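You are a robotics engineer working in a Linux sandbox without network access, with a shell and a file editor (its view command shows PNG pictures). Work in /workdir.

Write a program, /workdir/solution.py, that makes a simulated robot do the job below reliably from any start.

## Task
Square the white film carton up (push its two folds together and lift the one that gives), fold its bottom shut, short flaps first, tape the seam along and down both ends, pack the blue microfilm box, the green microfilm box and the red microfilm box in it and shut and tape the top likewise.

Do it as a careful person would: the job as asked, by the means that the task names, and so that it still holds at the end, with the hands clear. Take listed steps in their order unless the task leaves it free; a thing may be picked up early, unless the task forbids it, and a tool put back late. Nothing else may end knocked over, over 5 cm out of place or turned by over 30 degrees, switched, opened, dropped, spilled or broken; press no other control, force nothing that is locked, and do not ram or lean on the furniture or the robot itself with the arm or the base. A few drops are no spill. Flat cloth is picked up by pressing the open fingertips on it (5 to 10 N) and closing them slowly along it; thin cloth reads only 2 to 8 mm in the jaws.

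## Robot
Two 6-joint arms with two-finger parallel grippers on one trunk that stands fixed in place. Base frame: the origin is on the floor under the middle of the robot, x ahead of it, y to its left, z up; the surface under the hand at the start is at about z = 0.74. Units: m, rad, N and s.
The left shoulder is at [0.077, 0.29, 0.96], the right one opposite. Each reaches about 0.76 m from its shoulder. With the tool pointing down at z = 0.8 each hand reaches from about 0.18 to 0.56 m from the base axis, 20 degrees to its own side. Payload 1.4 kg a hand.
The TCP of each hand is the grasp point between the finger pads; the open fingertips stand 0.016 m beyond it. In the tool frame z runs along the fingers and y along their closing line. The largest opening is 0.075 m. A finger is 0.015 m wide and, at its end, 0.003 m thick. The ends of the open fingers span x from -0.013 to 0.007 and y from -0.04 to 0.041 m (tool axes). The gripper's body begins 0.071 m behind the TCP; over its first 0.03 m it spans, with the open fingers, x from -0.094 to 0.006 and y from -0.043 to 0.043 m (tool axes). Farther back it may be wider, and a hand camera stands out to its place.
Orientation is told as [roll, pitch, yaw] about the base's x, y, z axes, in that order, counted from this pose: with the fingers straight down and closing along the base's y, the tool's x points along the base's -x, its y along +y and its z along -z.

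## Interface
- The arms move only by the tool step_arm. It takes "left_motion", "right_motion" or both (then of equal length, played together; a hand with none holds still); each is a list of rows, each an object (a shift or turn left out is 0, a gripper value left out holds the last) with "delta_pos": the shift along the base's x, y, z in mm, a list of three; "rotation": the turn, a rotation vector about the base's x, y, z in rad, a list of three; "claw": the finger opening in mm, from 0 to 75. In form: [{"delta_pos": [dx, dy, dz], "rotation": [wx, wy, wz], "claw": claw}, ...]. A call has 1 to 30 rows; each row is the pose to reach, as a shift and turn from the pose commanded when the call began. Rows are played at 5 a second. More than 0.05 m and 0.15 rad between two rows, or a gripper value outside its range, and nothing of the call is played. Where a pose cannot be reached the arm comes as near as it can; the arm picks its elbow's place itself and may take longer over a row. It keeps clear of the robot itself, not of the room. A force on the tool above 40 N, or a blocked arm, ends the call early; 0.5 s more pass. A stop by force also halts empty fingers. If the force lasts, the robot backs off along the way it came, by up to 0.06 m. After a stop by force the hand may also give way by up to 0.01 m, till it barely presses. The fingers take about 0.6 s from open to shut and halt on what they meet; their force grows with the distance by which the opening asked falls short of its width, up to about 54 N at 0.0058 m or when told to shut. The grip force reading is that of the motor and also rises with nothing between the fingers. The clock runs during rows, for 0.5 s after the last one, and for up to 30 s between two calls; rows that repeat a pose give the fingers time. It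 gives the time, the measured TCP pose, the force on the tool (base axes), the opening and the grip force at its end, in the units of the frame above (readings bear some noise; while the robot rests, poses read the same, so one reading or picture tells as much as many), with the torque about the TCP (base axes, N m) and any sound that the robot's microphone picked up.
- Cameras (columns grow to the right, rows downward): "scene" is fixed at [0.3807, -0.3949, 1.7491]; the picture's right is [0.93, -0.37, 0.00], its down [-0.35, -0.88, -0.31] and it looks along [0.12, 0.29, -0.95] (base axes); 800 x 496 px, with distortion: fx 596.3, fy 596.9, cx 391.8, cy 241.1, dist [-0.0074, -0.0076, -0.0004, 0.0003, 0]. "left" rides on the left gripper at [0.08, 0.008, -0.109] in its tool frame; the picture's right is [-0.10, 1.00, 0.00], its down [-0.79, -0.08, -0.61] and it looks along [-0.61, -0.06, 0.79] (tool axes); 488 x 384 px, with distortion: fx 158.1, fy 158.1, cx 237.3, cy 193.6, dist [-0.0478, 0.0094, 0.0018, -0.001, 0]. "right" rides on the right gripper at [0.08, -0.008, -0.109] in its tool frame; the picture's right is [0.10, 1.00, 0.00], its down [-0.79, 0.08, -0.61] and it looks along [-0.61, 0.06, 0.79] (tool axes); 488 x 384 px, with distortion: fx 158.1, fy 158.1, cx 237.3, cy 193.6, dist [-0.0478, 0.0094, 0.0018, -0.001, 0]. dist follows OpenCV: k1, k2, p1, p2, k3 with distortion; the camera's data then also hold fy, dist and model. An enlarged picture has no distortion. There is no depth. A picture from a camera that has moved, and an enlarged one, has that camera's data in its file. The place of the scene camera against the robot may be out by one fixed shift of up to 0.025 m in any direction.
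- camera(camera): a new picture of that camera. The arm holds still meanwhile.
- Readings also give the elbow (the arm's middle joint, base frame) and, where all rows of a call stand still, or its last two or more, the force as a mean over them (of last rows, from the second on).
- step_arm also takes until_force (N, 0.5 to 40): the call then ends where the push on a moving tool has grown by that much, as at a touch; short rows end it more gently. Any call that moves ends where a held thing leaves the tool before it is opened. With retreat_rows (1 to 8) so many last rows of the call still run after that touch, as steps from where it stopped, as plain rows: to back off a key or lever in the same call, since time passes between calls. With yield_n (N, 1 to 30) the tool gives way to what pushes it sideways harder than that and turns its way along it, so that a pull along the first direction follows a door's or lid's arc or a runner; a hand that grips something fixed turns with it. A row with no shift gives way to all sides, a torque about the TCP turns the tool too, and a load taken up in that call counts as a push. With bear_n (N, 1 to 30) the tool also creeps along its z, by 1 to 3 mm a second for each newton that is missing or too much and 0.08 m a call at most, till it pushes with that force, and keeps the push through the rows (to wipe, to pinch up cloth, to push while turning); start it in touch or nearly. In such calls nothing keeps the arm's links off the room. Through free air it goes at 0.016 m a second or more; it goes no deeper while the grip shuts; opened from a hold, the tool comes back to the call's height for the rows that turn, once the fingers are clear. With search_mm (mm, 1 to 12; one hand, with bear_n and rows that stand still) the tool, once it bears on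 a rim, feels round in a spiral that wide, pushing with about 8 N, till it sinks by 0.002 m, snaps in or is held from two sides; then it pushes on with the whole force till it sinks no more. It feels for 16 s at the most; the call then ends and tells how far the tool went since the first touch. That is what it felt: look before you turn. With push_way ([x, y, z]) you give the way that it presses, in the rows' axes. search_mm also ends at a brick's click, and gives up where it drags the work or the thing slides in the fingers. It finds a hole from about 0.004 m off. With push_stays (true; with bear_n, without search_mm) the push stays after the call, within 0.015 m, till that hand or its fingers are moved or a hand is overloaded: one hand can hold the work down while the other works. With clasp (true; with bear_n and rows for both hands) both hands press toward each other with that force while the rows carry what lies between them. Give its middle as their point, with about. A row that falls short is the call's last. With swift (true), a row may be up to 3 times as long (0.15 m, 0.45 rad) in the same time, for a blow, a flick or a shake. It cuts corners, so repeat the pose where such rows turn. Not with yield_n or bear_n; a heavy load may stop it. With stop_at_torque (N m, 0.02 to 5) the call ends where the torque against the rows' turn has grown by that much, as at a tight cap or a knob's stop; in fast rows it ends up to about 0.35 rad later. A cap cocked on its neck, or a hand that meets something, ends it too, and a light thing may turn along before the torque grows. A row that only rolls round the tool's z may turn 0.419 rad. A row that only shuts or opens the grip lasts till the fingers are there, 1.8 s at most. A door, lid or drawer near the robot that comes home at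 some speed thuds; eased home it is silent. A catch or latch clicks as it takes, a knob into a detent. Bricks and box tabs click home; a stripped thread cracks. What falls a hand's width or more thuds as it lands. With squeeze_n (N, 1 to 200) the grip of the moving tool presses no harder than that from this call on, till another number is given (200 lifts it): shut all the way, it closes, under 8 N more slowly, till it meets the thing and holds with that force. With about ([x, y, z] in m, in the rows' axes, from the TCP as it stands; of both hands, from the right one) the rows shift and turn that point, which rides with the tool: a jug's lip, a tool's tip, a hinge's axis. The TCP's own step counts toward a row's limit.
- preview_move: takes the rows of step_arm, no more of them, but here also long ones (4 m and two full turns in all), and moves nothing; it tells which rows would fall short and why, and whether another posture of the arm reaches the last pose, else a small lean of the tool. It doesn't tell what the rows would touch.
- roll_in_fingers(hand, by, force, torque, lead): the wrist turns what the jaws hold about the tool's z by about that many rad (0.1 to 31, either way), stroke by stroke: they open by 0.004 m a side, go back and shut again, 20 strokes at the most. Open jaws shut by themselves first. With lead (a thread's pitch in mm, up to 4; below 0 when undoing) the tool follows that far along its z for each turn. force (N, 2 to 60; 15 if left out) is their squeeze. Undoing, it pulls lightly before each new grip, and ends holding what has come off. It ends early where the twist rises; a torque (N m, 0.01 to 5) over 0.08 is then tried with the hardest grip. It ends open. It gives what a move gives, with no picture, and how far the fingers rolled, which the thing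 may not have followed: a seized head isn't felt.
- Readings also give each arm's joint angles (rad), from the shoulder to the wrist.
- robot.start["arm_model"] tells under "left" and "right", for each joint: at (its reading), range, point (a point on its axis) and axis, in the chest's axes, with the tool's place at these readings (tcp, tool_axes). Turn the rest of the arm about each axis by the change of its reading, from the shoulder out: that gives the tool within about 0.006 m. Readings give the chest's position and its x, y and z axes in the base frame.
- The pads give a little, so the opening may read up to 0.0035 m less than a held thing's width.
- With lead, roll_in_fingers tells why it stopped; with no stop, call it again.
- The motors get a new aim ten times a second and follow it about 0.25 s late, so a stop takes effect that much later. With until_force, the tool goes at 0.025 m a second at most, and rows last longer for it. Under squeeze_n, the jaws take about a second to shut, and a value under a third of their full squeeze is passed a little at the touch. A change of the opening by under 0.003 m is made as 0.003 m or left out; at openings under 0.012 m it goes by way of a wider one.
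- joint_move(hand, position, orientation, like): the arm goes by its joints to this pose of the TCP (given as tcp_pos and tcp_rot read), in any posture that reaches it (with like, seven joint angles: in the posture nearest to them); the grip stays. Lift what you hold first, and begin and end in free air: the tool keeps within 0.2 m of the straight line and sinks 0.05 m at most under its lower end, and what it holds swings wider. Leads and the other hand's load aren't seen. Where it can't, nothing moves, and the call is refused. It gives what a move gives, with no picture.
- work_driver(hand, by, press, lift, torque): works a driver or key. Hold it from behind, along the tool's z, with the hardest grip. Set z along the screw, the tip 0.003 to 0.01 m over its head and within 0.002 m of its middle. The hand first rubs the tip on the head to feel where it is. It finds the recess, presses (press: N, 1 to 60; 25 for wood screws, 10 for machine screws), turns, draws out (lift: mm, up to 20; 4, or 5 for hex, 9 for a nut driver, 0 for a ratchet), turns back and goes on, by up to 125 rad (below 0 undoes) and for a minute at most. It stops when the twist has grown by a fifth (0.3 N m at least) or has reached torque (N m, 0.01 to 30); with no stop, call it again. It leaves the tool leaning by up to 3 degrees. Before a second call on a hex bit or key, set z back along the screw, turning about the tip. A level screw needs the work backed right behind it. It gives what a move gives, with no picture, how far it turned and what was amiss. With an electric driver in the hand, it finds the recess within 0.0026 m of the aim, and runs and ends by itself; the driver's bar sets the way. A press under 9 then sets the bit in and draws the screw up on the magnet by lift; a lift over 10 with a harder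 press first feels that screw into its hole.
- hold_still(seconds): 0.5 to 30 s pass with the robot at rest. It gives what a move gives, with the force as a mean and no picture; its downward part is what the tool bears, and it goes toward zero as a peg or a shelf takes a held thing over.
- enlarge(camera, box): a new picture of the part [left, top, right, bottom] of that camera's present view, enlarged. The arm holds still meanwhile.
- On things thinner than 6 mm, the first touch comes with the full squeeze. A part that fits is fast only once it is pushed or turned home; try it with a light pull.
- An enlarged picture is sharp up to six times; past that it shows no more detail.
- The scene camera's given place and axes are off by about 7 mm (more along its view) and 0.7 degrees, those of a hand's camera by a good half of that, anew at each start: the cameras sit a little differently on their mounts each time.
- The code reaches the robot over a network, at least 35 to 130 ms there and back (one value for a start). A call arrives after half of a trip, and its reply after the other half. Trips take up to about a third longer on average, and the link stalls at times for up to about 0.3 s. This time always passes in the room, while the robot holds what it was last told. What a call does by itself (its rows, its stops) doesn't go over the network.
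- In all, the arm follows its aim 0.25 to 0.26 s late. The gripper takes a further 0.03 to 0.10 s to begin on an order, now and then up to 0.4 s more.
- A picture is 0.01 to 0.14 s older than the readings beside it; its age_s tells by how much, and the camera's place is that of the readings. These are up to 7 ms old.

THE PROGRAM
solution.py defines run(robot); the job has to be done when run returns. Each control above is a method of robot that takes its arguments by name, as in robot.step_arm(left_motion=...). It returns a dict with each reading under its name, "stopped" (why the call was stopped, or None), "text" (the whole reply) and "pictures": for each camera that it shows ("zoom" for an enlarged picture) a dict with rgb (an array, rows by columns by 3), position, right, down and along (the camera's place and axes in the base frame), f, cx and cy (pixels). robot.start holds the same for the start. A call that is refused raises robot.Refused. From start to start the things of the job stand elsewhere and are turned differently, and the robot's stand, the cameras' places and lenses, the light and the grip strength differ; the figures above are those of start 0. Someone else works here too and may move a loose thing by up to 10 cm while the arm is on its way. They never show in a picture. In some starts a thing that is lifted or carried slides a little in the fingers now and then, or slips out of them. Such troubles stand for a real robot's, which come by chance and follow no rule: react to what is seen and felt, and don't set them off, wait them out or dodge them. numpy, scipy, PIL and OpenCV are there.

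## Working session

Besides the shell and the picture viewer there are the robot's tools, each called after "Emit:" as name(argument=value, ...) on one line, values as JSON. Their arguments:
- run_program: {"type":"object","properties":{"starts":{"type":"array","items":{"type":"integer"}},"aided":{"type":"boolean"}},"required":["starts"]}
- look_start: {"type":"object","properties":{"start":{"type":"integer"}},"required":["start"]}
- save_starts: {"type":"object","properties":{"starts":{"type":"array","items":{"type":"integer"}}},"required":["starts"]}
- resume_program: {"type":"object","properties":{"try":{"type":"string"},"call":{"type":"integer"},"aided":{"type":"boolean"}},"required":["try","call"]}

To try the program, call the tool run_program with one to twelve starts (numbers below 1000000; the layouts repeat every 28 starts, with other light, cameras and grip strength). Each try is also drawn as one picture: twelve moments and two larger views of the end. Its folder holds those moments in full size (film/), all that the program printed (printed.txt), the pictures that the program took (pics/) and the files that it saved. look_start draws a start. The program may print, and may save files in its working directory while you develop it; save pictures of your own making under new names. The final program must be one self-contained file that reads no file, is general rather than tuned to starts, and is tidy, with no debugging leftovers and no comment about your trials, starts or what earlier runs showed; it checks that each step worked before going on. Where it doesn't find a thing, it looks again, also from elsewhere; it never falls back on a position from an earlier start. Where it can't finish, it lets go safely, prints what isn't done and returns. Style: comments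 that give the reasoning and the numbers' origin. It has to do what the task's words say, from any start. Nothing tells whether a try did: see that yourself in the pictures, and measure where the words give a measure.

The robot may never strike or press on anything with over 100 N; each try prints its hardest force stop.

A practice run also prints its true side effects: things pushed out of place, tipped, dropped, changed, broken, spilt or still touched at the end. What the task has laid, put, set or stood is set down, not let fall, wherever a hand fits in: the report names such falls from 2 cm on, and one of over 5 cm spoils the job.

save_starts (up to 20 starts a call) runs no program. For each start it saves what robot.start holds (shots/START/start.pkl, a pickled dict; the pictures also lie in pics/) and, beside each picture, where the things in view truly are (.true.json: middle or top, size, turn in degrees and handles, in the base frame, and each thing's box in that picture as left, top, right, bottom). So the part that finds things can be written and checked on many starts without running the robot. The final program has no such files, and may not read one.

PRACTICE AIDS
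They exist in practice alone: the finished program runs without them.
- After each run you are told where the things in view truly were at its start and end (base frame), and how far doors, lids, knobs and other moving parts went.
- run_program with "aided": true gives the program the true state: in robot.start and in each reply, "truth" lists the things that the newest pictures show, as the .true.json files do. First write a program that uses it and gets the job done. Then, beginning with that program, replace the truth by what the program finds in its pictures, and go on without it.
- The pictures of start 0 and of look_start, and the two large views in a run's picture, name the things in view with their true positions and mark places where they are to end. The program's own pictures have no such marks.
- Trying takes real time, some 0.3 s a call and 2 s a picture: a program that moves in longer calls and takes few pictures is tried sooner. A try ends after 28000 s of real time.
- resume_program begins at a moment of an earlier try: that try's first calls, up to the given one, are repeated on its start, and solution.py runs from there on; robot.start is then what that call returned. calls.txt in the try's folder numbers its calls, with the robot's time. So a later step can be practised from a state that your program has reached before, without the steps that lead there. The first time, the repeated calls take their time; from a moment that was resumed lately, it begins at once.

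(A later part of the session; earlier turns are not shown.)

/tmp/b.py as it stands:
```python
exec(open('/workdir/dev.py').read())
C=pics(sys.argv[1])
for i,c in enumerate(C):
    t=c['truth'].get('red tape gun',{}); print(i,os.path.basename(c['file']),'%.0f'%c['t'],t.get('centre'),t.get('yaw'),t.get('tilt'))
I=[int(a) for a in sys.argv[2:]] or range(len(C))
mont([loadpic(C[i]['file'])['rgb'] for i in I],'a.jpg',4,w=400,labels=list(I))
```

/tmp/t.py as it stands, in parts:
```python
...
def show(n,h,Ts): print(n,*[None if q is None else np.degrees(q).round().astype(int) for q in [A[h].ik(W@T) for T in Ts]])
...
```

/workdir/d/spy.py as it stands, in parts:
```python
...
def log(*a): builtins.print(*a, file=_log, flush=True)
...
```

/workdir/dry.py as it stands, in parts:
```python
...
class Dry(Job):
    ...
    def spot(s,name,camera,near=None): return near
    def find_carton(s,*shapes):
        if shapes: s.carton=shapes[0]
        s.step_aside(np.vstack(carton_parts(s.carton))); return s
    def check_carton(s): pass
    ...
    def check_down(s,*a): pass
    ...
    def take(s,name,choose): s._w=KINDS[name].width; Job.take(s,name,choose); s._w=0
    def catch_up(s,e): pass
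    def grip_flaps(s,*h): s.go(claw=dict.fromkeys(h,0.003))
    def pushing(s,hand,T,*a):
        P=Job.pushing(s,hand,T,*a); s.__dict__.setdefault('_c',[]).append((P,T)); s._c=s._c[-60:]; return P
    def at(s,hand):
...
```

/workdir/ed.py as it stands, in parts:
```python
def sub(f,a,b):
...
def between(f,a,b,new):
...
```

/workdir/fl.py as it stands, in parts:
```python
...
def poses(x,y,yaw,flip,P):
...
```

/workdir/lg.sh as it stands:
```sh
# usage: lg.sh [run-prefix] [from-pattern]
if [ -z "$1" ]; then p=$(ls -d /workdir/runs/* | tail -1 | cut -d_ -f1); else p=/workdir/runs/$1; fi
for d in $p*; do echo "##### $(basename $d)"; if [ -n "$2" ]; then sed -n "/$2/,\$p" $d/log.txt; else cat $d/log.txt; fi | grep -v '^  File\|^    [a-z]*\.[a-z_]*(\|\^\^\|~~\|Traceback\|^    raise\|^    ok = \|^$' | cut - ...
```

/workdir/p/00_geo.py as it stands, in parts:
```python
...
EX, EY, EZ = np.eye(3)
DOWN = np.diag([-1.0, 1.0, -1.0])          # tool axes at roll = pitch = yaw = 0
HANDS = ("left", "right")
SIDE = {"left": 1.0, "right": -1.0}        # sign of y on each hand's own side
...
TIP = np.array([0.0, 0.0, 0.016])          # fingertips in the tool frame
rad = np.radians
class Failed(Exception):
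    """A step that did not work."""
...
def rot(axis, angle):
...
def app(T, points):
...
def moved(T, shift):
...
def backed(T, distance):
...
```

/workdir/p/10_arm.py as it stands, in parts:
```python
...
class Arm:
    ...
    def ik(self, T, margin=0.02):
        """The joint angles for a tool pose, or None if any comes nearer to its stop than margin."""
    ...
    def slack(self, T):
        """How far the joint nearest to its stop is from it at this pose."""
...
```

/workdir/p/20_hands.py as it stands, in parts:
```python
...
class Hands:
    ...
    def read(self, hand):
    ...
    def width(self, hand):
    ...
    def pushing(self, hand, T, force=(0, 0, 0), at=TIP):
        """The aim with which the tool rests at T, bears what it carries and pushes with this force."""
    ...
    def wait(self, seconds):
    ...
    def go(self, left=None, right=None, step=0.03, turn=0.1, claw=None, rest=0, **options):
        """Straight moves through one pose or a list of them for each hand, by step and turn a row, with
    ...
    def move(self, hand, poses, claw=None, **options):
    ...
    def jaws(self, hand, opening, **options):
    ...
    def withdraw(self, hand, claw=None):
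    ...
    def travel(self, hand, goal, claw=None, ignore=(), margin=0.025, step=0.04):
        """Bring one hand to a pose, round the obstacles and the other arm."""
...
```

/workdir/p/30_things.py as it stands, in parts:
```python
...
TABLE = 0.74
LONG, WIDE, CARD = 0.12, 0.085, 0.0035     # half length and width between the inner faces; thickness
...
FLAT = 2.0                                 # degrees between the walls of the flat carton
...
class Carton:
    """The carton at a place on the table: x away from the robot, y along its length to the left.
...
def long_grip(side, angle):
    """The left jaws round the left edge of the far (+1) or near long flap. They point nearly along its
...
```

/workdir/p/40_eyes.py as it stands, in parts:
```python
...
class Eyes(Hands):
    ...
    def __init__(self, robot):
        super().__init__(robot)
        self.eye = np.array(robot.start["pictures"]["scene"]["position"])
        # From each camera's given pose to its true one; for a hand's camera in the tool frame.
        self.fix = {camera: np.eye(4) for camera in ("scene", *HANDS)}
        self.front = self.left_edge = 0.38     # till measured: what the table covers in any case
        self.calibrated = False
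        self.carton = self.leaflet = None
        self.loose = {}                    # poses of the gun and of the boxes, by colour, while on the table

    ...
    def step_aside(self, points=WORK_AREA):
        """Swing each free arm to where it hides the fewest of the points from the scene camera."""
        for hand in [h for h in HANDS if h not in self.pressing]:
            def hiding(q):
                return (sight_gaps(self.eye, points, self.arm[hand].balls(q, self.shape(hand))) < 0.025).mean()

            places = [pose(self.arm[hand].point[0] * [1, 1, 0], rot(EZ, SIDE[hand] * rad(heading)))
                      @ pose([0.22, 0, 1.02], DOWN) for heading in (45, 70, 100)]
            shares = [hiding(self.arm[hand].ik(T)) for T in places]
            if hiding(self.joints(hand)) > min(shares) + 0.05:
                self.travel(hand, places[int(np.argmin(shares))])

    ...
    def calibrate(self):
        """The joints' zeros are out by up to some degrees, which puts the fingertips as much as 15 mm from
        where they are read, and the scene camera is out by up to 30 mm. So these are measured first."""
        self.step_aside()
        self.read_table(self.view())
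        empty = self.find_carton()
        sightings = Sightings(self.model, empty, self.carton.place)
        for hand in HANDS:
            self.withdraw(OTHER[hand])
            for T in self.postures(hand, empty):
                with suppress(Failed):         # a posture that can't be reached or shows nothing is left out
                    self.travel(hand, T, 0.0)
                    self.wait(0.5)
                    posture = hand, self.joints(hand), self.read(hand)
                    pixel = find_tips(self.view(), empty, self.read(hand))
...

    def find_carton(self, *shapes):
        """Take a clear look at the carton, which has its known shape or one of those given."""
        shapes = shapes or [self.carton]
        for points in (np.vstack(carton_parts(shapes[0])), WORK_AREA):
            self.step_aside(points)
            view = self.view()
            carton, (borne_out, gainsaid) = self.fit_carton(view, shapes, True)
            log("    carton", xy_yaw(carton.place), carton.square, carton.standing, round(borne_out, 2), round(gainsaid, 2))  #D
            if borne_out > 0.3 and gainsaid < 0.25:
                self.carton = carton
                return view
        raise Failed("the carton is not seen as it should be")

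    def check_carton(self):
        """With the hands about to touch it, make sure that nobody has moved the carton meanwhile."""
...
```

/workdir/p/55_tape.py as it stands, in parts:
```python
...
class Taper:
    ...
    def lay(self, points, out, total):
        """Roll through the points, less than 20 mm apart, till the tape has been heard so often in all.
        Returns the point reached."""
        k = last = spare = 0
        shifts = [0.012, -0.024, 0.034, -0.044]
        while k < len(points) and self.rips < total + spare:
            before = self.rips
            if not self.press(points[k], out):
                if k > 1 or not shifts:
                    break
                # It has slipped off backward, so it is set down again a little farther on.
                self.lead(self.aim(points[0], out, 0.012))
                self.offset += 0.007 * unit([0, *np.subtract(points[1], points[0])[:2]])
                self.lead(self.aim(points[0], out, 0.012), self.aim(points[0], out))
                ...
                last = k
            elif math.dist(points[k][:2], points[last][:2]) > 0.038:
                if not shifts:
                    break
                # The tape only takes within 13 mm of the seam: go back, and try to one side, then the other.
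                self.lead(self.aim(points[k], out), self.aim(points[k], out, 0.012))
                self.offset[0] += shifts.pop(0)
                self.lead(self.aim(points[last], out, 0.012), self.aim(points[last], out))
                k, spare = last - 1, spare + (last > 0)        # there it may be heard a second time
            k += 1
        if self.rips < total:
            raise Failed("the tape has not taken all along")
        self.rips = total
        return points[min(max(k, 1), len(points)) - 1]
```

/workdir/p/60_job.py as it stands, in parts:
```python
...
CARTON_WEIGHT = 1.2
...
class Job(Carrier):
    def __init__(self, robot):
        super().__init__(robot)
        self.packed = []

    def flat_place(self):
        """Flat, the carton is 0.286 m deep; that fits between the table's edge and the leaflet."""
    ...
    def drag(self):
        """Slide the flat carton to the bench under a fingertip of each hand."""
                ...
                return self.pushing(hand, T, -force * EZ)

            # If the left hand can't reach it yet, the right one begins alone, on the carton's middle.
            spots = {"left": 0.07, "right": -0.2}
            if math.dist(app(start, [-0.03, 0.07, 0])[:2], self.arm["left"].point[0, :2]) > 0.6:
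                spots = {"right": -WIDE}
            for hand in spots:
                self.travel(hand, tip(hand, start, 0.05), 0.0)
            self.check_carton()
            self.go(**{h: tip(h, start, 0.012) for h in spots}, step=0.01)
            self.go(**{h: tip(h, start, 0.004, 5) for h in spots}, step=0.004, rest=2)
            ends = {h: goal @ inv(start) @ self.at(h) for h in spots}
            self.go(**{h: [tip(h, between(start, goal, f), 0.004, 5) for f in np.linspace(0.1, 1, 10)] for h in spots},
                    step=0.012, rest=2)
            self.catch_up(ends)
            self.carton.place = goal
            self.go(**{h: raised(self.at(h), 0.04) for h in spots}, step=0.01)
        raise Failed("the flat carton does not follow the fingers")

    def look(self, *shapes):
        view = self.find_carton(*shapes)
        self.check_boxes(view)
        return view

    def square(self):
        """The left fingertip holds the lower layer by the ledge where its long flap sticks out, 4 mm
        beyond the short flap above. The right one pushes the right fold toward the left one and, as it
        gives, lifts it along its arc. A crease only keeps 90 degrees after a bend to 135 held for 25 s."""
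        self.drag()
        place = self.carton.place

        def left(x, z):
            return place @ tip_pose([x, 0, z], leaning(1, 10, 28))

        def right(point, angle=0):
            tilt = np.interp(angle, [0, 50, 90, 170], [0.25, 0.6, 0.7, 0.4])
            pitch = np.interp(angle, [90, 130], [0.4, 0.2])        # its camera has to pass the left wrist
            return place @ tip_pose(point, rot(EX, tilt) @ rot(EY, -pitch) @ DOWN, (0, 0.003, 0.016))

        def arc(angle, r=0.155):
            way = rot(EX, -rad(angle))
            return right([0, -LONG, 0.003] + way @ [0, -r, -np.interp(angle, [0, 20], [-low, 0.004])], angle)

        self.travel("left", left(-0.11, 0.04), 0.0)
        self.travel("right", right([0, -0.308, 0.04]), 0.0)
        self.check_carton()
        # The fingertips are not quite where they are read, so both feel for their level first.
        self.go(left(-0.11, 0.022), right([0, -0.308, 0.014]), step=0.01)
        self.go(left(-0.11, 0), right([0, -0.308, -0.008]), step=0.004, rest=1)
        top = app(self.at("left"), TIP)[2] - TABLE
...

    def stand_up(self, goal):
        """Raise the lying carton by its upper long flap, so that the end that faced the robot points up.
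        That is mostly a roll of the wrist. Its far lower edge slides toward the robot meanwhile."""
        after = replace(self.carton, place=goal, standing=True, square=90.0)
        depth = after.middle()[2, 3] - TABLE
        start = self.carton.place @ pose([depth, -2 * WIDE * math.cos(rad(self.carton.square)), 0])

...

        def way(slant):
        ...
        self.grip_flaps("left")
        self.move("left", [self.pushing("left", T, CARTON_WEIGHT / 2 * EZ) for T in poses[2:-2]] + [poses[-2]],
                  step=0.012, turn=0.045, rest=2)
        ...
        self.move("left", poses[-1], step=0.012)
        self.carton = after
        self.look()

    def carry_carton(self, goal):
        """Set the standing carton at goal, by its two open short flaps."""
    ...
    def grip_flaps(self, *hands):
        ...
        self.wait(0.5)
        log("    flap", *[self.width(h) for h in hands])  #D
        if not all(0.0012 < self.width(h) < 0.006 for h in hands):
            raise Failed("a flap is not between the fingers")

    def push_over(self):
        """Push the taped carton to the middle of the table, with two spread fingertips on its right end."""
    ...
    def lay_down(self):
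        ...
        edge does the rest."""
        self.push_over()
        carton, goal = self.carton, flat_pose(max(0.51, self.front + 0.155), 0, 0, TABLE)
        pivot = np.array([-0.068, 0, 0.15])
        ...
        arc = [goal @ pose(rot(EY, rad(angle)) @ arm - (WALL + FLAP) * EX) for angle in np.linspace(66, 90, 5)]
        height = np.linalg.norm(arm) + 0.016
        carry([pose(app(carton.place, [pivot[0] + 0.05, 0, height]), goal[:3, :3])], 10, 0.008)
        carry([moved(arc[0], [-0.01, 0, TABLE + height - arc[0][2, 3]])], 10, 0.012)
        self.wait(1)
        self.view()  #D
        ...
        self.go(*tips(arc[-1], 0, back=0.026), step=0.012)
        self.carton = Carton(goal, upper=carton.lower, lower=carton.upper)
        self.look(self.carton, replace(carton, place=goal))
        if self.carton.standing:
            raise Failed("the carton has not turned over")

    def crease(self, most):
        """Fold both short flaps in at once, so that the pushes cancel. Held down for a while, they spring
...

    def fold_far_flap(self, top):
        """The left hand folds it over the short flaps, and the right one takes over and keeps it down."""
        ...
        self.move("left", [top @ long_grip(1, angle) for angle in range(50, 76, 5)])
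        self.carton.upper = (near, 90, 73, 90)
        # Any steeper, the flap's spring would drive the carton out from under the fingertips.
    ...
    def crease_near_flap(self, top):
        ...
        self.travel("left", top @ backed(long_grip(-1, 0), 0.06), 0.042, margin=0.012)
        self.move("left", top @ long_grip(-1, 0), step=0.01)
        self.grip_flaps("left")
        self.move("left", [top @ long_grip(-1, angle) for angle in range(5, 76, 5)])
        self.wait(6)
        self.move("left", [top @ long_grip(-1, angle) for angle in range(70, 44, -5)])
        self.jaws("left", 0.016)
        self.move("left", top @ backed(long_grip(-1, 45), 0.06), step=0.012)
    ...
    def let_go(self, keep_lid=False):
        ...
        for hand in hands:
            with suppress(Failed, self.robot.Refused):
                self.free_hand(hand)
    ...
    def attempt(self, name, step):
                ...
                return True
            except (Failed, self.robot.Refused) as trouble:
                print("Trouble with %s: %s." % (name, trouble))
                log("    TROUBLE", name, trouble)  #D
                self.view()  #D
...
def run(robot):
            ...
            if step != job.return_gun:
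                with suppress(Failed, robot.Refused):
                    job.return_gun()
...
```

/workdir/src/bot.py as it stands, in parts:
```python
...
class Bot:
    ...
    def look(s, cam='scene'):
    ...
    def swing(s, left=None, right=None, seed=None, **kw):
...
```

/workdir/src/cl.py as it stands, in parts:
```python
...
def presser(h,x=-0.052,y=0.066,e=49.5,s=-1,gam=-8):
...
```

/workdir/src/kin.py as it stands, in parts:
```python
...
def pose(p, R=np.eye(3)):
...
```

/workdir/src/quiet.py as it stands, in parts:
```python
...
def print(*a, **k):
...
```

```bash
cd /workdir && cat ed.py && python3 - <<'E'
from ed import *
# parking poses
sub('40','''            shares = [hiding(self.arm[hand].ik(T)) for T in places]
''','''            places = [T for T in places if self.arm[hand].slack(T) > 0.03]
            shares = [hiding(self.arm[hand].ik(T)) for T in places]
''')
# tape count
sub('55','k = last = spare = 0','k = last = 0')
sub('55','self.rips < total + spare:','self.rips < total:')
sub('55','''                k, spare = last - 1, spare + (last > 0)        # there it may be heard a second time
''','''                k = last - 1
''')
sub('55','''        self.rips = total
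''','')
# flaps
sub('60','''        log("    flap", *[self.width(h) for h in hands])  #D
        if not all(0.0012 < self.width(h) < 0.006 for h in hands):
            raise Failed("a flap is not between the fingers")
''','''        self.check_flaps(*hands)

    def check_flaps(self, *hands):
        """A flap reads 3 mm in the jaws; less if it has slid out, more if it has jammed and prises them open."""
        log("    flap", *[self.width(h) for h in hands])  #D
        if not all(0.0012 < self.width(h) < 0.006 for h in hands):
            raise Failed("a flap is not squarely between the fingers")
''')
between('60','''    def fold_far_flap(self, top):''','''        self.carton.upper = (near, 90, 73, 90)''','''    def swing(self, top, side, first, last):
        """Fold the long flap that the left jaws hold from one angle to another."""
        self.move("left", [top @ long_grip(side, angle) for angle in np.linspace(first, last, abs(last - first) // 5 + 1)[1:]])
        self.check_flaps("left")

    def fold_far_flap(self, top):
        """The left hand folds it over the short flaps, and the right one takes over and keeps it down.
        It jams on the edge of a short flap that is still 10 mm up, so at first these are held down."""
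        near, _, far, _ = self.carton.upper
        self.travel("left", top @ backed(long_grip(1, far), 0.06), 0.042, margin=0.018)
        if far < 35:
            self.travel("right", top @ presser(0.08), 0.0, margin=0.015)
        self.check_carton()
        if far < 35:
            self.move("right", self.pushing("right", top @ presser(-0.003), -4.5 * EZ), step=0.01, rest=1)
        self.move("left", top @ long_grip(1, far), step=0.01)
        self.grip_flaps("left")
        if far < 35:
            self.swing(top, 1, far, 25)
            self.swing(top, 1, 25, 45)
            self.move("right", top @ presser(0.09), step=0.02)
        self.swing(top, 1, 45, 75)
''')
sub('60','''        self.move("left", top @ long_grip(-1, 0), step=0.01)
        self.grip_flaps("left")
        self.move("left", [top @ long_grip(-1, angle) for angle in range(5, 76, 5)])
        self.wait(6)
        self.move("left", [top @ long_grip(-1, angle) for angle in range(70, 44, -5)])
''','''        self.check_carton()
        self.move("left", top @ long_grip(-1, 0), step=0.01)
        self.grip_flaps("left")
        self.swing(top, -1, 0, 75)
        self.wait(6)
        self.swing(top, -1, 75, 45)
''')
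E
grep -n "def fold_far_flap" -A32 p/60_job.py | tail -16; grep -h "down left" -B2 -A1 runs/092*/log.txt | grep "carton \[" | awk '{print $(NF-1),$NF}' | tr '\n' ';'
```

```text
def sub(f,a,b):
    import glob
    f=glob.glob('/workdir/p/%s*'%f)[0] if len(f)==2 else f
    s=open(f).read(); assert a in s,(f,a); open(f,'w').write(s.replace(a,b))
def between(f,a,b,new):
    import glob
    f=glob.glob('/workdir/p/%s*'%f)[0] if len(f)==2 else f
    s=open(f).read(); i=s.index(a); j=s.index(b,i) if b else len(s); open(f,'w').write(s[:i]+new+s[j:])
359-        self.carton.upper = (near, 90, 73, 90)
360-        # Any steeper, the flap's spring would drive the carton out from under the fingertips.
361-        self.travel("right", top @ anchor(73, 0.025), 0.0, margin=0.012)
362-        self.move("right", self.pushing("right", top @ anchor(73), -6 * EZ), step=0.008, rest=1)
363-        self.jaws("left", 0.012)
364-        self.go(raised(top @ backed(long_grip(1, 73), 0.06), 0.004), self.pushing("right", top @ anchor(78), -8 * EZ),
365-                step=0.01)
366-        self.move("right", self.pushing("right", top @ anchor(90), -14 * EZ), step=0.006, rest=2)
367-        self.carton.upper = (near, 90, 90, 90)
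368-        self.check_down("right", top)
369-
370-    def crease_near_flap(self, top):
371-        """A fingertip can't fold a fresh long flap: it would shove the carton round instead."""
372-        self.travel("left", top @ backed(long_grip(-1, 0), 0.06), 0.042, margin=0.012)
373-        self.check_carton()
374-        self.move("left", top @ long_grip(-1, 0), step=0.01)
0.53 0.0;1.] 1;0.58 0.0;250.] -3;0.37 0.01;3.] 0;0.29 0.0;0.4 0.0;7.] -1;0.75 0.0;6.] 1;0.74 0.02;0.7 0.02;0.7 0.02;0.89 0.0;4.] 1;0.89 0.0;13.] -0;0.76 0.0;-4.] -1;0.75 0.0;-1.] -0;0.83 0.0;12.] 1;0.83 0.0;15.] 0;0.66 0.0;5.] 1;0.72 0.0;1.0 0.0;0.99 0.0;0.7 0.0;8.] 0;
```

```bash
cd /workdir && python3 - <<'E'
from ed import *
sub('40','''        self.loose = {}                    # poses''','''        self.maybe = []                    # other shapes that the carton may have, until the next look
        self.loose = {}                    # poses''')
between('40','''    def find_carton(self, *shapes):''','''        for points in (np.vstack''','''    def find_carton(self, enough=0.3):
        """Take a clear look at the carton, in which at least this share of its outline must show."""
        shapes = [self.carton, *self.maybe]
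''')
sub('40','''            if borne_out > 0.3 and gainsaid < 0.25:
                self.carton = carton
''','''            if borne_out > enough and gainsaid < 0.25:
                self.carton, self.maybe = carton, []
''')
sub('60','''    def look(self, *shapes):
        view = self.find_carton(*shapes)''','''    def look(self):
        view = self.find_carton()''')
sub('60','''        self.find_carton()
        self.check_down("left", self.carton.top())''','''        self.find_carton(enough=0.15)          # the left arm may hide most of it
        self.check_down("left", self.carton.top())''')
between('60','''        self.drag()
        place = self.carton.place
''','''        def left(x, z):''','''        if abs(self.carton.square - 90) <= 10:
            return
        if self.carton.square == FLAT:
            self.drag()
        place = self.carton.place

''')
between('60','''        self.travel("left", left(-0.11, 0.04), 0.0)''','''    def stand_up(self''','''        self.travel("left", left(-0.11 if self.carton.square == FLAT else -0.165, 0.04), 0.0)
        self.travel("right", right([0, -0.308, 0.04]), 0.0)
        self.check_carton()
        if self.carton.square == FLAT:
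            # The fingertips are not quite where they are read, so both feel for their level first.
            self.go(left(-0.11, 0.022), right([0, -0.308, 0.014]), step=0.01)
            self.go(left(-0.11, 0), right([0, -0.308, -0.008]), step=0.004, rest=1)
            self.levels = app(self.at("left"), TIP)[2] - TABLE, app(self.at("right"), (0, 0.003, 0.016))[2] - TABLE
            log("    levels", *self.levels)  #D
            self.move("left", left(-0.11, self.levels[0] + 0.01), step=0.01)
        top, low = self.levels
        self.move("left", [left(-0.165, top + 0.01), left(-0.165, top - 0.004)], step=0.01)
        self.move("left", left(-0.134, top - 0.004), step=0.004)
        self.go(left(-0.132, top - 0.02), right([0, -0.303, low + 0.002]), step=0.004)
        self.maybe = [replace(self.carton, square=angle) for angle in (90, 80, 100, 65, 45, 25, FLAT)]
        self.move("right", [arc(angle) for angle in (*range(0, 20, 2), *range(20, 136, 5))], step=0.01)
        self.wait(25)
        self.move("right", [arc(angle) for angle in range(130, 74, -5)] + [arc(65, 0.2)])
        self.move("left", [left(-0.15, top + 0.03), left(-0.19, top + 0.06)], step=0.015)
        self.carton.square = 90.0
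        self.withdraw("left")
        self.look()
        if abs(self.carton.square - 90) > 10:
            raise Failed("the carton has not stayed square")

''')
sub('60','''        self.packed = []
''','''        self.packed = []
        self.levels = 3 * CARD, 0.0        # of the flat carton and of the table, as the fingertips feel them
''')
sub('60','''        after = replace(self.carton, place=goal, standing=True, square=90.0)
''','''        if self.carton.standing:
            return
        after = replace(self.carton, place=goal, standing=True, square=90.0)
''')
between('60','''        self.move("left", [self.pushing("left", T, CARTON_WEIGHT / 2 * EZ) for T in poses[2:-2]]''','''    def carry_carton''','''        self.maybe = [after, replace(self.carton, place=moved(self.carton.place, -0.1 * EX))]
        self.move("left", [self.pushing("left", T, CARTON_WEIGHT / 2 * EZ) for T in poses[2:-2]] + [poses[-2]],
                  step=0.012, turn=0.045, rest=2)
        self.jaws("left", 0.024)
        self.move("left", poses[-1], step=0.012)
        self.carton = after
        self.look()
        if not self.carton.standing:
            raise Failed("the carton has fallen back")

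''')
sub('60','''        self.push_over()
        carton, goal''','''        if not self.carton.standing:
            return
        self.push_over()
        carton, goal''')
sub('60','''        height = np.linalg.norm(arm) + 0.016
''','''        height = np.linalg.norm(arm) + 0.016
        after = Carton(goal, upper=carton.lower, lower=carton.upper)
        self.maybe = [after, replace(carton, place=goal)]
''')
sub('60','''        self.carton = Carton(goal, upper=carton.lower, lower=carton.upper)
        self.look(self.carton, replace(carton, place=goal))
''','''        self.carton = after
        self.look()
''')
sub('60','''            except (Failed, self.robot.Refused) as trouble:
                print("Trouble with %s: %s." % (name, trouble))
''','''            except Exception as trouble:       # whatever it is, the hands must not be left where they are
                print("Trouble with %s: %s." % (name, trouble))
                isinstance(trouble, Failed) or log(traceback.format_exc())  #D
''')
sub('60','suppress(Failed, self.robot.Refused)','suppress(Exception)')
sub('60','suppress(Failed, robot.Refused)','suppress(Exception)')
s=open('dry.py').read()
s=s.replace("""    def find_carton(s,*shapes):
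        if shapes: s.carton=shapes[0]
""","""    def find_carton(s,enough=0):
        s.maybe=[]
""").replace("    def catch_up(s,e): pass\n","    def catch_up(s,e): pass\n    def check_flaps(s,*h): pass\n")
open('dry.py','w').write(s)
E
Q=1 OMP_NUM_THREADS=1 python3 dry.py 3,24 | cut -c1-150; grep -n "left the tool\|slipped\|thud" runs/08[5-9]*/log.txt | cut -c1-170
```

```text
3 4 standing it bottom up t=205 cpu=0.7 (20, 4) (4, 4) arms 154 {'l:carton': 10} 
3 5 folding the bottom shu t=331 cpu=2.8 (12, 5) (4, 4) arms 44 {'l:carton': -9, 'r:carton': -17} 
3 7 laying the carton on i t=526 cpu=1.0 (9, 5) (4, 4) arms 219 {'r:carton': -22} 
3 9 packing the boxes t=639 cpu=2.0 (6, 4) (99, None) arms 338 {'l:carton': -1} 
3 10 folding the top shut t=785 cpu=2.7 (6, 4) (4, 4) arms 44 {'l:carton': -5, 'r:carton': -17} 
24 4 standing it bottom up t=204 cpu=0.7 (3, 4) (21, 4) arms 155 {'l:carton': 10} 
24 5 folding the bottom shu t=330 cpu=2.4 (3, 4) (3, 4) arms 45 {'l:carton': -9, 'r:carton': -17} 
24 7 laying the carton on i t=521 cpu=0.8 (3, 4) (9, 5) arms 220 {'r:carton': -22} 
24 9 packing the boxes t=639 cpu=2.0 (3, 4) (99, None) arms 318 {'l:carton': -1} 
24 10 folding the top shut t=785 cpu=2.5 (3, 4) (3, 4) arms 45 {'l:carton': -5, 'r:carton': -17} 
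runs/087_start2/log.txt:65:      563.7 STOP stopped in row 22 (right hand): the held thing left the tool; the commanded pose is now the measured one
runs/087_start2/log.txt:81:<run_path>.Failed: a move was cut short: stopped in row 22 (right hand): the held thing left the tool; the commanded pose is now the measured o
runs/088_start102/log.txt:199:      1062.2 heard: thud
runs/088_start102/log.txt:220:      1139.1 heard: thud
runs/088_start105/log.txt:54:      557.7 STOP stopped in row 4 (right hand): the held thing left the tool; the commanded pose is now the measured one
runs/088_start105/log.txt:55:    TROUBLE taping the bottom a move was cut short: stopped in row 4 (right hand): the held thing left the tool; the commanded pose is now th
```

```bash
cd /workdir && cat /tmp/pre.txt; cp /tmp/pre.txt d/pre_upside.txt; cp /tmp/b.py d/b.py; cp /tmp/w.py d/w.py; OPT="{'retry':1,'true':1,'until':10}" RES="092_start110 10;088_start101 10" python3 mk.py
```

```text
robot.tag='flip'
try:
    job.bring_gun([TURNING_PLACE @ pose([-TURNING_GRIP, -HANDLE_Y, 0])]); log(truth_line(robot))
    try: job.turn_gun_over()
    except Failed as e: log('FAILED', e)
    job.step_aside(); job.view(); log(truth_line(robot)); log('believed', job.loose.get('gun'))
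    robot.enlarge(camera='scene', box=[450,280,750,496])
    job.travel('right', pose((0.42,-0.5,0.96), rot(EZ, -rad(20)) @ rot(EY, -rad(15)) @ axes(-EZ, EY)), JAWS_OPEN); log(spot_gun(job.view('right')))
except Exception: log(traceback.format_exc())
resume 092_start110 call 379 folding the top shut 839.3 839.3
resume 088_start101 call 382 folding the top shut 850.2 850.2
```

Emit:
resume_program(try="092_start110", call=379, aided=true)

```text
start 110: the program ran to its end; ended at 1021 s after 69 calls; force stops 0; side effects: film carton back top is still touched; film carton front top is still touched; picture: runs/093_start110/film.png
truly, at the start (base frame, m): blue microfilm box middle [0.31, 0.171, 0.789], turned -170.0 degrees; white film carton inside top [0.412, -0.025, 0.828], turned -97.0 degrees; green microfilm box middle [0.457, 0.26, 0.789], turned -40.0 degrees; red microfilm box middle [0.501, 0.149, 0.789], turned 162.0 degrees; white film carton front bottom flap middle [0.363, -0.019, 0.742], turned to 0.0 degrees (shut 90.0, open 0.0); white film carton left bottom flap middle [0.372, 0.016, 0.749], turned to 0.0 degrees (shut 90.0, open 0.0); white film carton back bottom flap middle [0.341, -0.187, 0.752], turned to 0.0 degrees (shut 90.0, open 0.0); white film carton left wall middle [0.468, 0.003, 0.749], turned to 2.0 degrees (shut 90.0, open 0.0); white film carton back wall middle [0.442, -0.2, 0.752], turned to 178.0 degrees (shut 90.0, open 0.0); white film carton left top flap middle [0.565, -0.01, 0.749], turned to 0.0 degrees (shut 90.0, open 0.0); white film carton front top flap middle [0.564, -0.045, 0.742], turned to 0.0 degrees (shut 90.0, open 0.0); white film carton back top flap middle [0.542, -0.213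, 0.752], turned to 0.0 degrees (shut 90.0, open 0.0)
truly, at the end (base frame, m): blue microfilm box middle [0.425, -0.228, 0.796], turned 5.0 degrees; white film carton inside top [0.433, -0.164, 0.748], turned -86.0 degrees; green microfilm box middle [0.416, -0.166, 0.792], turned 5.0 degrees; red microfilm box middle [0.415, -0.104, 0.796], turned 5.0 degrees; white film carton left top flap middle [0.427, -0.086, 0.854], turned to 90.0 degrees (shut 90.0, open 0.0); white film carton left wall middle [0.424, -0.043, 0.8], turned to 90.0 degrees (shut 90.0, open 0.0); white film carton front top flap middle [0.476, -0.161, 0.858], turned to 90.3 degrees (shut 90.0, open 0.0); white film carton back top flap middle [0.389, -0.167, 0.858], turned to 90.3 degrees (shut 90.0, open 0.0); white film carton left bottom flap middle [0.427, -0.086, 0.745], turned to 89.7 degrees (shut 90.0, open 0.0); white film carton back wall middle [0.346, -0.171, 0.8], turned to 90.0 degrees (shut 90.0, open 0.0); white film carton front bottom flap middle [0.476, -0.161, 0.742], turned to 90.0 degrees (shut 90.0, open 0.0); white film carton back bottom flap middle [0.389, -0.167, 0.742], turned to 90.0 degrees (shut 90.0, open 0.0); white film carton right top flap middle [0.439, -0.243, 0.854], turned to 90.0 degrees (shut 90.0, open 0.0); white film carton right wall middle [0.442, -0.286, 0.8], turned to 90.0 degrees (shut 90.0, open 0.0); leaflet middle [0.733, -0.03, 0.873], turned -86.0 degrees; red tape gun middle [0.364, -0.662, 0.769], turned 32.0 degrees
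truly, parts that move: white film carton front bottom flap turns from 90 (shut) to 0 (open) degrees: 0 at the start, -1 to 90.3 on the way, 90 at the end; white film carton left bottom flap turns from 90 (shut) to 0 (open) degrees: 0 at the start, 0 to 101.5 on the way, 89.7 at the end; white film carton back bottom flap turns from 90 (shut) to 0 (open) degrees: 0 at the start, -11.1 to 90.3 on the way, 90 at the end; white film carton left wall turns from 90 (shut) to 0 (open) degrees: 2 at the start, 2 to 134.1 on the way, 90 at the end; white film carton back wall turns from 90 (shut) to 0 (open) degrees: 178 at the start, 45.9 to 178 on the way, 90 at the end; white film carton left top flap turns from 90 (shut) to 0 (open) degrees: 0 at the start, 0 to 95.2 on the way, 90 at the end; white film carton front top flap turns from 90 (shut) to 0 (open) degrees: 0 at the start, -14.3 to 90.3 on the way, 90.3 at the end; white film carton back top flap turns from 90 (shut) to 0 (open) degrees: 0 at the start, 0 to 90.3 on the way, 90.3 at the end
ok t=1021
```

Emit:
resume_program(try="088_start101", call=382, aided=true)

```text
start 101: the program ran to its end; ended at 894 s after 30 calls; force stops 0; side effects: none; picture: runs/094_start101/film.png
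truly, at the start (base frame, m): blue microfilm box middle [0.399, 0.298, 0.789], turned 108.0 degrees; white film carton inside top [0.411, -0.033, 0.828], turned -98.0 degrees; green microfilm box middle [0.367, 0.154, 0.789], turned 35.0 degrees; red microfilm box middle [0.536, 0.299, 0.789], turned -79.0 degrees; white film carton left bottom flap middle [0.371, 0.009, 0.749], turned to 0.0 degrees (shut 90.0, open 0.0); white film carton front bottom flap middle [0.362, -0.025, 0.742], turned to 0.0 degrees (shut 90.0, open 0.0); white film carton back bottom flap middle [0.338, -0.194, 0.752], turned to 0.0 degrees (shut 90.0, open 0.0); white film carton left wall middle [0.468, -0.005, 0.749], turned to 2.0 degrees (shut 90.0, open 0.0); white film carton right bottom flap middle [0.337, -0.229, 0.745], turned to -0.0 degrees (shut 90.0, open 0.0); white film carton back wall middle [0.438, -0.208, 0.752], turned to 178.0 degrees (shut 90.0, open 0.0); white film carton left top flap middle [0.564, -0.02, 0.749], turned to 0.0 degrees (shut 90.0, open 0.0); white film carton front top flap middle [0.563, -0.055, 0.742], turned to 0.0 degrees (shut 90.0, open 0.0); white film carton back top flap middle [0.538, -0.223, 0.752], turned to 0.0 degrees (shut 90.0, open 0.0)
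truly, at the end (base frame, m): white film carton middle [0.503, -0.16, 0.8], turned -87.0 degrees; blue microfilm box middle [0.408, -0.226, 0.796], turned -177.0 degrees; green microfilm box middle [0.407, -0.163, 0.793], turned -178.0 degrees; red microfilm box middle [0.401, -0.104, 0.796], turned 3.0 degrees; white film carton right top flap middle [0.423, -0.285, 0.897], turned to 0.3 degrees (shut 90.0, open 0.0); white film carton back top flap middle [0.33, -0.167, 0.901], turned to 1.1 degrees (shut 90.0, open 0.0); white film carton right wall middle [0.422, -0.285, 0.8], turned to 90.6 degrees (shut 90.0, open 0.0); white film carton back wall middle [0.329, -0.167, 0.8], turned to 89.4 degrees (shut 90.0, open 0.0); white film carton right bottom flap middle [0.421, -0.242, 0.745], turned to 89.8 degrees (shut 90.0, open 0.0); white film carton front top flap middle [0.502, -0.16, 0.901], turned to 0.6 degrees (shut 90.0, open 0.0); red tape gun middle [0.351, -0.671, 0.769], turned 29.0 degrees; white film carton back bottom flap middle [0.372, -0.165, 0.742], turned to 90.0 degrees (shut 90.0, open 0.0); white film carton left top flap middle [0.41, -0.042, 0.897], turned to 0.5 degrees (shut 90.0, open 0.0); white film carton front bottom flap middle [0.46, -0.162, 0.742], turned to 90.0 degrees (shut 90.0, open 0.0); white film carton left bottom flap middle [0.411, -0.085, 0.745], turned to 89.8 degrees (shut 90.0, open 0.0); white film carton left wall middle [0.41, -0.042, 0.8], turned to 90.6 degrees (shut 90.0, open 0.0)
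truly, parts that move: white film carton left bottom flap turns from 90 (shut) to 0 (open) degrees: 0 at the start, 0 to 101.5 on the way, 89.8 at the end; white film carton front bottom flap turns from 90 (shut) to 0 (open) degrees: 0 at the start, -1.5 to 90.3 on the way, 90 at the end; white film carton back bottom flap turns from 90 (shut) to 0 (open) degrees: 0 at the start, -14.3 to 90.3 on the way, 90 at the end; white film carton left wall turns from 90 (shut) to 0 (open) degrees: 2 at the start, 2 to 134.2 on the way, 90.6 at the end; white film carton right bottom flap turns from 90 (shut) to 0 (open) degrees: -0 at the start, -0 to 99.9 on the way, 89.8 at the end; white film carton back wall turns from 90 (shut) to 0 (open) degrees: 178 at the start, 45.8 to 178 on the way, 89.4 at the end; white film carton left top flap turns from 90 (shut) to 0 (open) degrees: 0 at the start, -0.1 to 1.3 on the way, 0.5 at the end; white film carton front top flap turns from 90 (shut) to 0 (open) degrees: 0 at the start, -14.8 to 3 on the way, 0.6 at the end
Trouble with folding the top shut: min() iterable argument is empty.
Trouble with folding the top shut: min() iterable argument is empty.
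Trouble with folding the top shut: min() iterable argument is empty.
Trouble with folding the top shut: min() iterable argument is empty.
```

```bash
cd /workdir; grep -v "^  *[~^]" runs/094_start101/log.txt | head -34 | cut -c1-200; sh lg.sh 093 | tail -22 | cut -c1-150;  python3 /tmp/w.py 093 | cut -c1-170
```

```text
== 10 folding the top shut t=850 cpu=1
    check 0.001 0.0 1
    flap 0.0029 0.0029
Traceback (most recent call last):
  File "solution.py", line 2087, in attempt
    step()
  File "solution.py", line 1861, in close
    self.carry_carton(self.standing_place())
  File "solution.py", line 1751, in carry_carton
    self.look()
  File "solution.py", line 1642, in look
    view = self.find_carton()
  File "solution.py", line 1228, in find_carton
    self.step_aside(points)
  File "solution.py", line 1132, in step_aside
    if hiding(self.joints(hand)) > min(shares) + 0.05:
ValueError: min() iterable argument is empty

    TROUBLE folding the top shut min() iterable argument is empty
Traceback (most recent call last):
  File "solution.py", line 2084, in attempt
    self.look()
  File "solution.py", line 1642, in look
    view = self.find_carton()
  File "solution.py", line 1228, in find_carton
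    self.step_aside(points)
  File "solution.py", line 1132, in step_aside
    if hiding(self.joints(hand)) > min(shares) + 0.05:
ValueError: min() iterable argument is empty

    TROUBLE folding the top shut min() iterable argument is empty
Traceback (most recent call last):
  File "solution.py", line 2084, in attempt
    self.look()
== 10 folding the top shut t=839 cpu=1
    check 0.001 0.0 7
    flap 0.0027 0.0029
    carton [ 0.427 -0.162  0.047] 90.0 True 0.97 0.0
    check 0.001 0.0 13
    carton [ 0.427 -0.161  0.047] 90.0 True 1.0 0.0
    check 0.001 0.0 15
    carton [ 0.427 -0.161  0.047] 90.0 True 1.0 0.0
    check 0.001 0.0 15
    flap 0.003
    flap 0.003
    flap 0.0032
    flap 0.003
    down right [ 0.027 -0.08  -0.003]
    check 0.008 0.04 659
    flap 0.0031
    flap 0.0031
    flap 0.003
    down left [0.004 0.09  0.001]
    carton [ 0.43  -0.169  0.062] 90.0 True 0.74 0.0
    down left [ 0.003  0.1   -0.001]
    C [0.519, -0.158, 0.8] yaw -86.0 tilt 90 bab=90 bat=90 frb=90 frt=90 leb=90 let=90 lew=90 rib=90 rit=90 | b [0.425, -0.228, 0.796] 5 | g [0.416, -
093_start110 top  tip [-35  67  -1] heel -1 F6 tip [-34  67  -2] heel -1 F4  | 3/2 3/7 3/2 3/1 3/2
093_start110 top  tip [ 27 -86  -4] heel 56 F8 tip [ 28 -86  -4] heel 56 F8  | 3/6 3/4 3/4 16/3 16/4
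```

```bash
cd /workdir && cat > /tmp/c.py <<'E'
exec(open('/workdir/dev.py').read())
for r,z,lean in ((0.22,1.02,0),(0.24,1.02,12),(0.25,1.02,15),(0.25,1.03,20)):
    print(r,z,lean,[np.degrees(A[h].slack(pose(A[h].point[0]*[1,1,0],rot(EZ,SIDE[h]*rad(hd)))@pose([r,0,z],rot(EY,-rad(lean))@DOWN))).round() for h in HANDS for hd in (45,70,100)], np.degrees(A['left'].ik(pose(A['left'].point[0]*[1,1,0])@pose([r,0,z],rot(EY,-rad(lean))@DOWN),-1)).round())
print(np.degrees(A['left'].lo).round(),np.degrees(A['left'].hi).round(), np.degrees(A['left'].slack(pose([0.3,0.4,1.0],rot(EY,-rad(15))@DOWN))))
E
python3 /tmp/c.py
```

```text
0.22 1.02 0 [np.float64(3.0), np.float64(3.0), np.float64(3.0), np.float64(3.0), np.float64(3.0), np.float64(3.0)] [ 0. -1. 97. 85. 90. -0.]
0.24 1.02 12 [np.float64(14.0), np.float64(14.0), np.float64(14.0), np.float64(14.0), np.float64(14.0), np.float64(14.0)] [  0.  -8. 102.  74.  90.  -0.]
0.25 1.02 15 [np.float64(17.0), np.float64(17.0), np.float64(17.0), np.float64(17.0), np.float64(17.0), np.float64(17.0)] [  0.  -8. 102.  71.  90.  -0.]
0.25 1.03 20 [np.float64(20.0), np.float64(20.0), np.float64(20.0), np.float64(20.0), np.float64(20.0), np.float64(20.0)] [  0. -13. 104.  68.  90.  -0.]
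[-148.  -88.    2.  -88.    2. -118.] [173. 118. 175.  88. 178. 118.] 20.757108581744184
```

```bash
cd /workdir && python3 - <<'E'
from ed import *
sub('40','''            places = [T for T in places if self.arm[hand].slack(T) > 0.03]
''','')
sub('40','pose([0.22, 0, 1.02], DOWN) for heading','pose([0.24, 0, 1.02], rot(EY, -rad(12)) @ DOWN) for heading')
sub('60','''0.042, margin=0.012)
        self.check_carton()
''','''0.042, margin=0.012)
''')
E
grep -h -A2 "^    eye" runs/08[5-8]*/log.txt runs/092*/log.txt | grep -v "eye\|^--" | sed 's/\] \[.*//; s/.*\[//' | python3 -c "
import sys,numpy as np
Z=np.array([[float(x) for x in l.split()] for l in sys.stdin]); print(len(Z),Z.std(0).round(1),np.abs(Z).max(0))"
(OMP_NUM_THREADS=1 python3 dry.py 1,3 > /tmp/d1.txt & OMP_NUM_THREADS=1 python3 dry.py 4,24 > /tmp/d2.txt; wait); cat /tmp/d1.txt /tmp/d2.txt | sed 's/t=[0-9]* cpu=[0-9.]* //; s/arms.*//' | cut -c1-70 | paste - - | column -t -s$'\t'
```

```text
38 [1.2 0.5 0.4 1.8 1.4 2.2] [3.3 1.8 1.4 5.2 3.  5.8]bash: column: command not found
```

```bash
cd /workdir && cat /tmp/d1.txt /tmp/d2.txt | sed 's/t=[0-9]* cpu=[0-9.]* //; s/arms.*//; s/(99, None)/-/g' | awk '{o=$1" "$2; for(i=3;i<=NF;i++) if($i ~ /[(),-]/) o=o" "$i; printf "%s; ", o; if($2==12) print ""}'
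```

```text
1 0 - (5, 4); 1 1 - (12, 4); 1 2 (6, 4) -; 1 3 (6, 4) (14, 4); 1 4 (9, 4) (20, 4); 1 5 (14, 4) (8, 4); 1 6 (18, 4) (12, 4); 1 7 (9, 5) (9, 5); 1 8 (6, 4) (15, 5); 1 9 (7, 4) -; 1 10 (14, 4) (14, 4); 1 11 (21, 4) (12, 4); 1 12 (21, 4) (12, 4); 
3 0 - (4, 4); 3 1 - (16, 4); 3 2 (9, 4) -; 3 3 (14, 4) (14, 4); 3 4 (20, 4) (14, 4); 3 5 (12, 5) (14, 4); 3 6 (21, 4) (15, 4); 3 7 (9, 5) (9, 5); 3 8 (7, 3) (14, 4); 3 9 (6, 4) -; 3 10 (6, 4) (14, 4); 3 11 (21, 4) (14, 4); 3 12 (21, 4) (14, 4); 
4 0 - (5, 4); 4 1 - (15, 4); 4 2 (7, 4) -; 4 3 (14, 4) (14, 4); 4 4 (14, 4) (21, 4); 4 5 (14, 4) (14, 4); 4 6 (21, 4) (14, 4); 4 7 (9, 5) (9, 5); 4 8 (13, 3) (15, 5); 4 9 (14, 4) -; 4 10 (6, 4) (14, 4); 4 11 (21, 4) (14, 4); 4 12 (21, 4) (21, 4); 
24 0 (7, 4) (5, 4); 24 1 - (8, 6); 24 2 (15, 4) -; 24 3 (14, 4) (14, 4); 24 4 (14, 4) (21, 4); 24 5 (14, 4) (14, 4); 24 6 (21, 4) (14, 4); 24 7 (9, 5) (9, 5); 24 8 (13, 3) (15, 5); 24 9 (6, 4) -; 24 10 (7, 4) (14, 4); 24 11 (21, 4) (14, 4); 24 12 (21, 4) (8, 6); 
```

```bash
cd /workdir && rm -rf p_bak095 && cp -r p p_bak095 && OPT="{'retry':1,'true':1}" python3 mk.py
```

```text
(no output)
```

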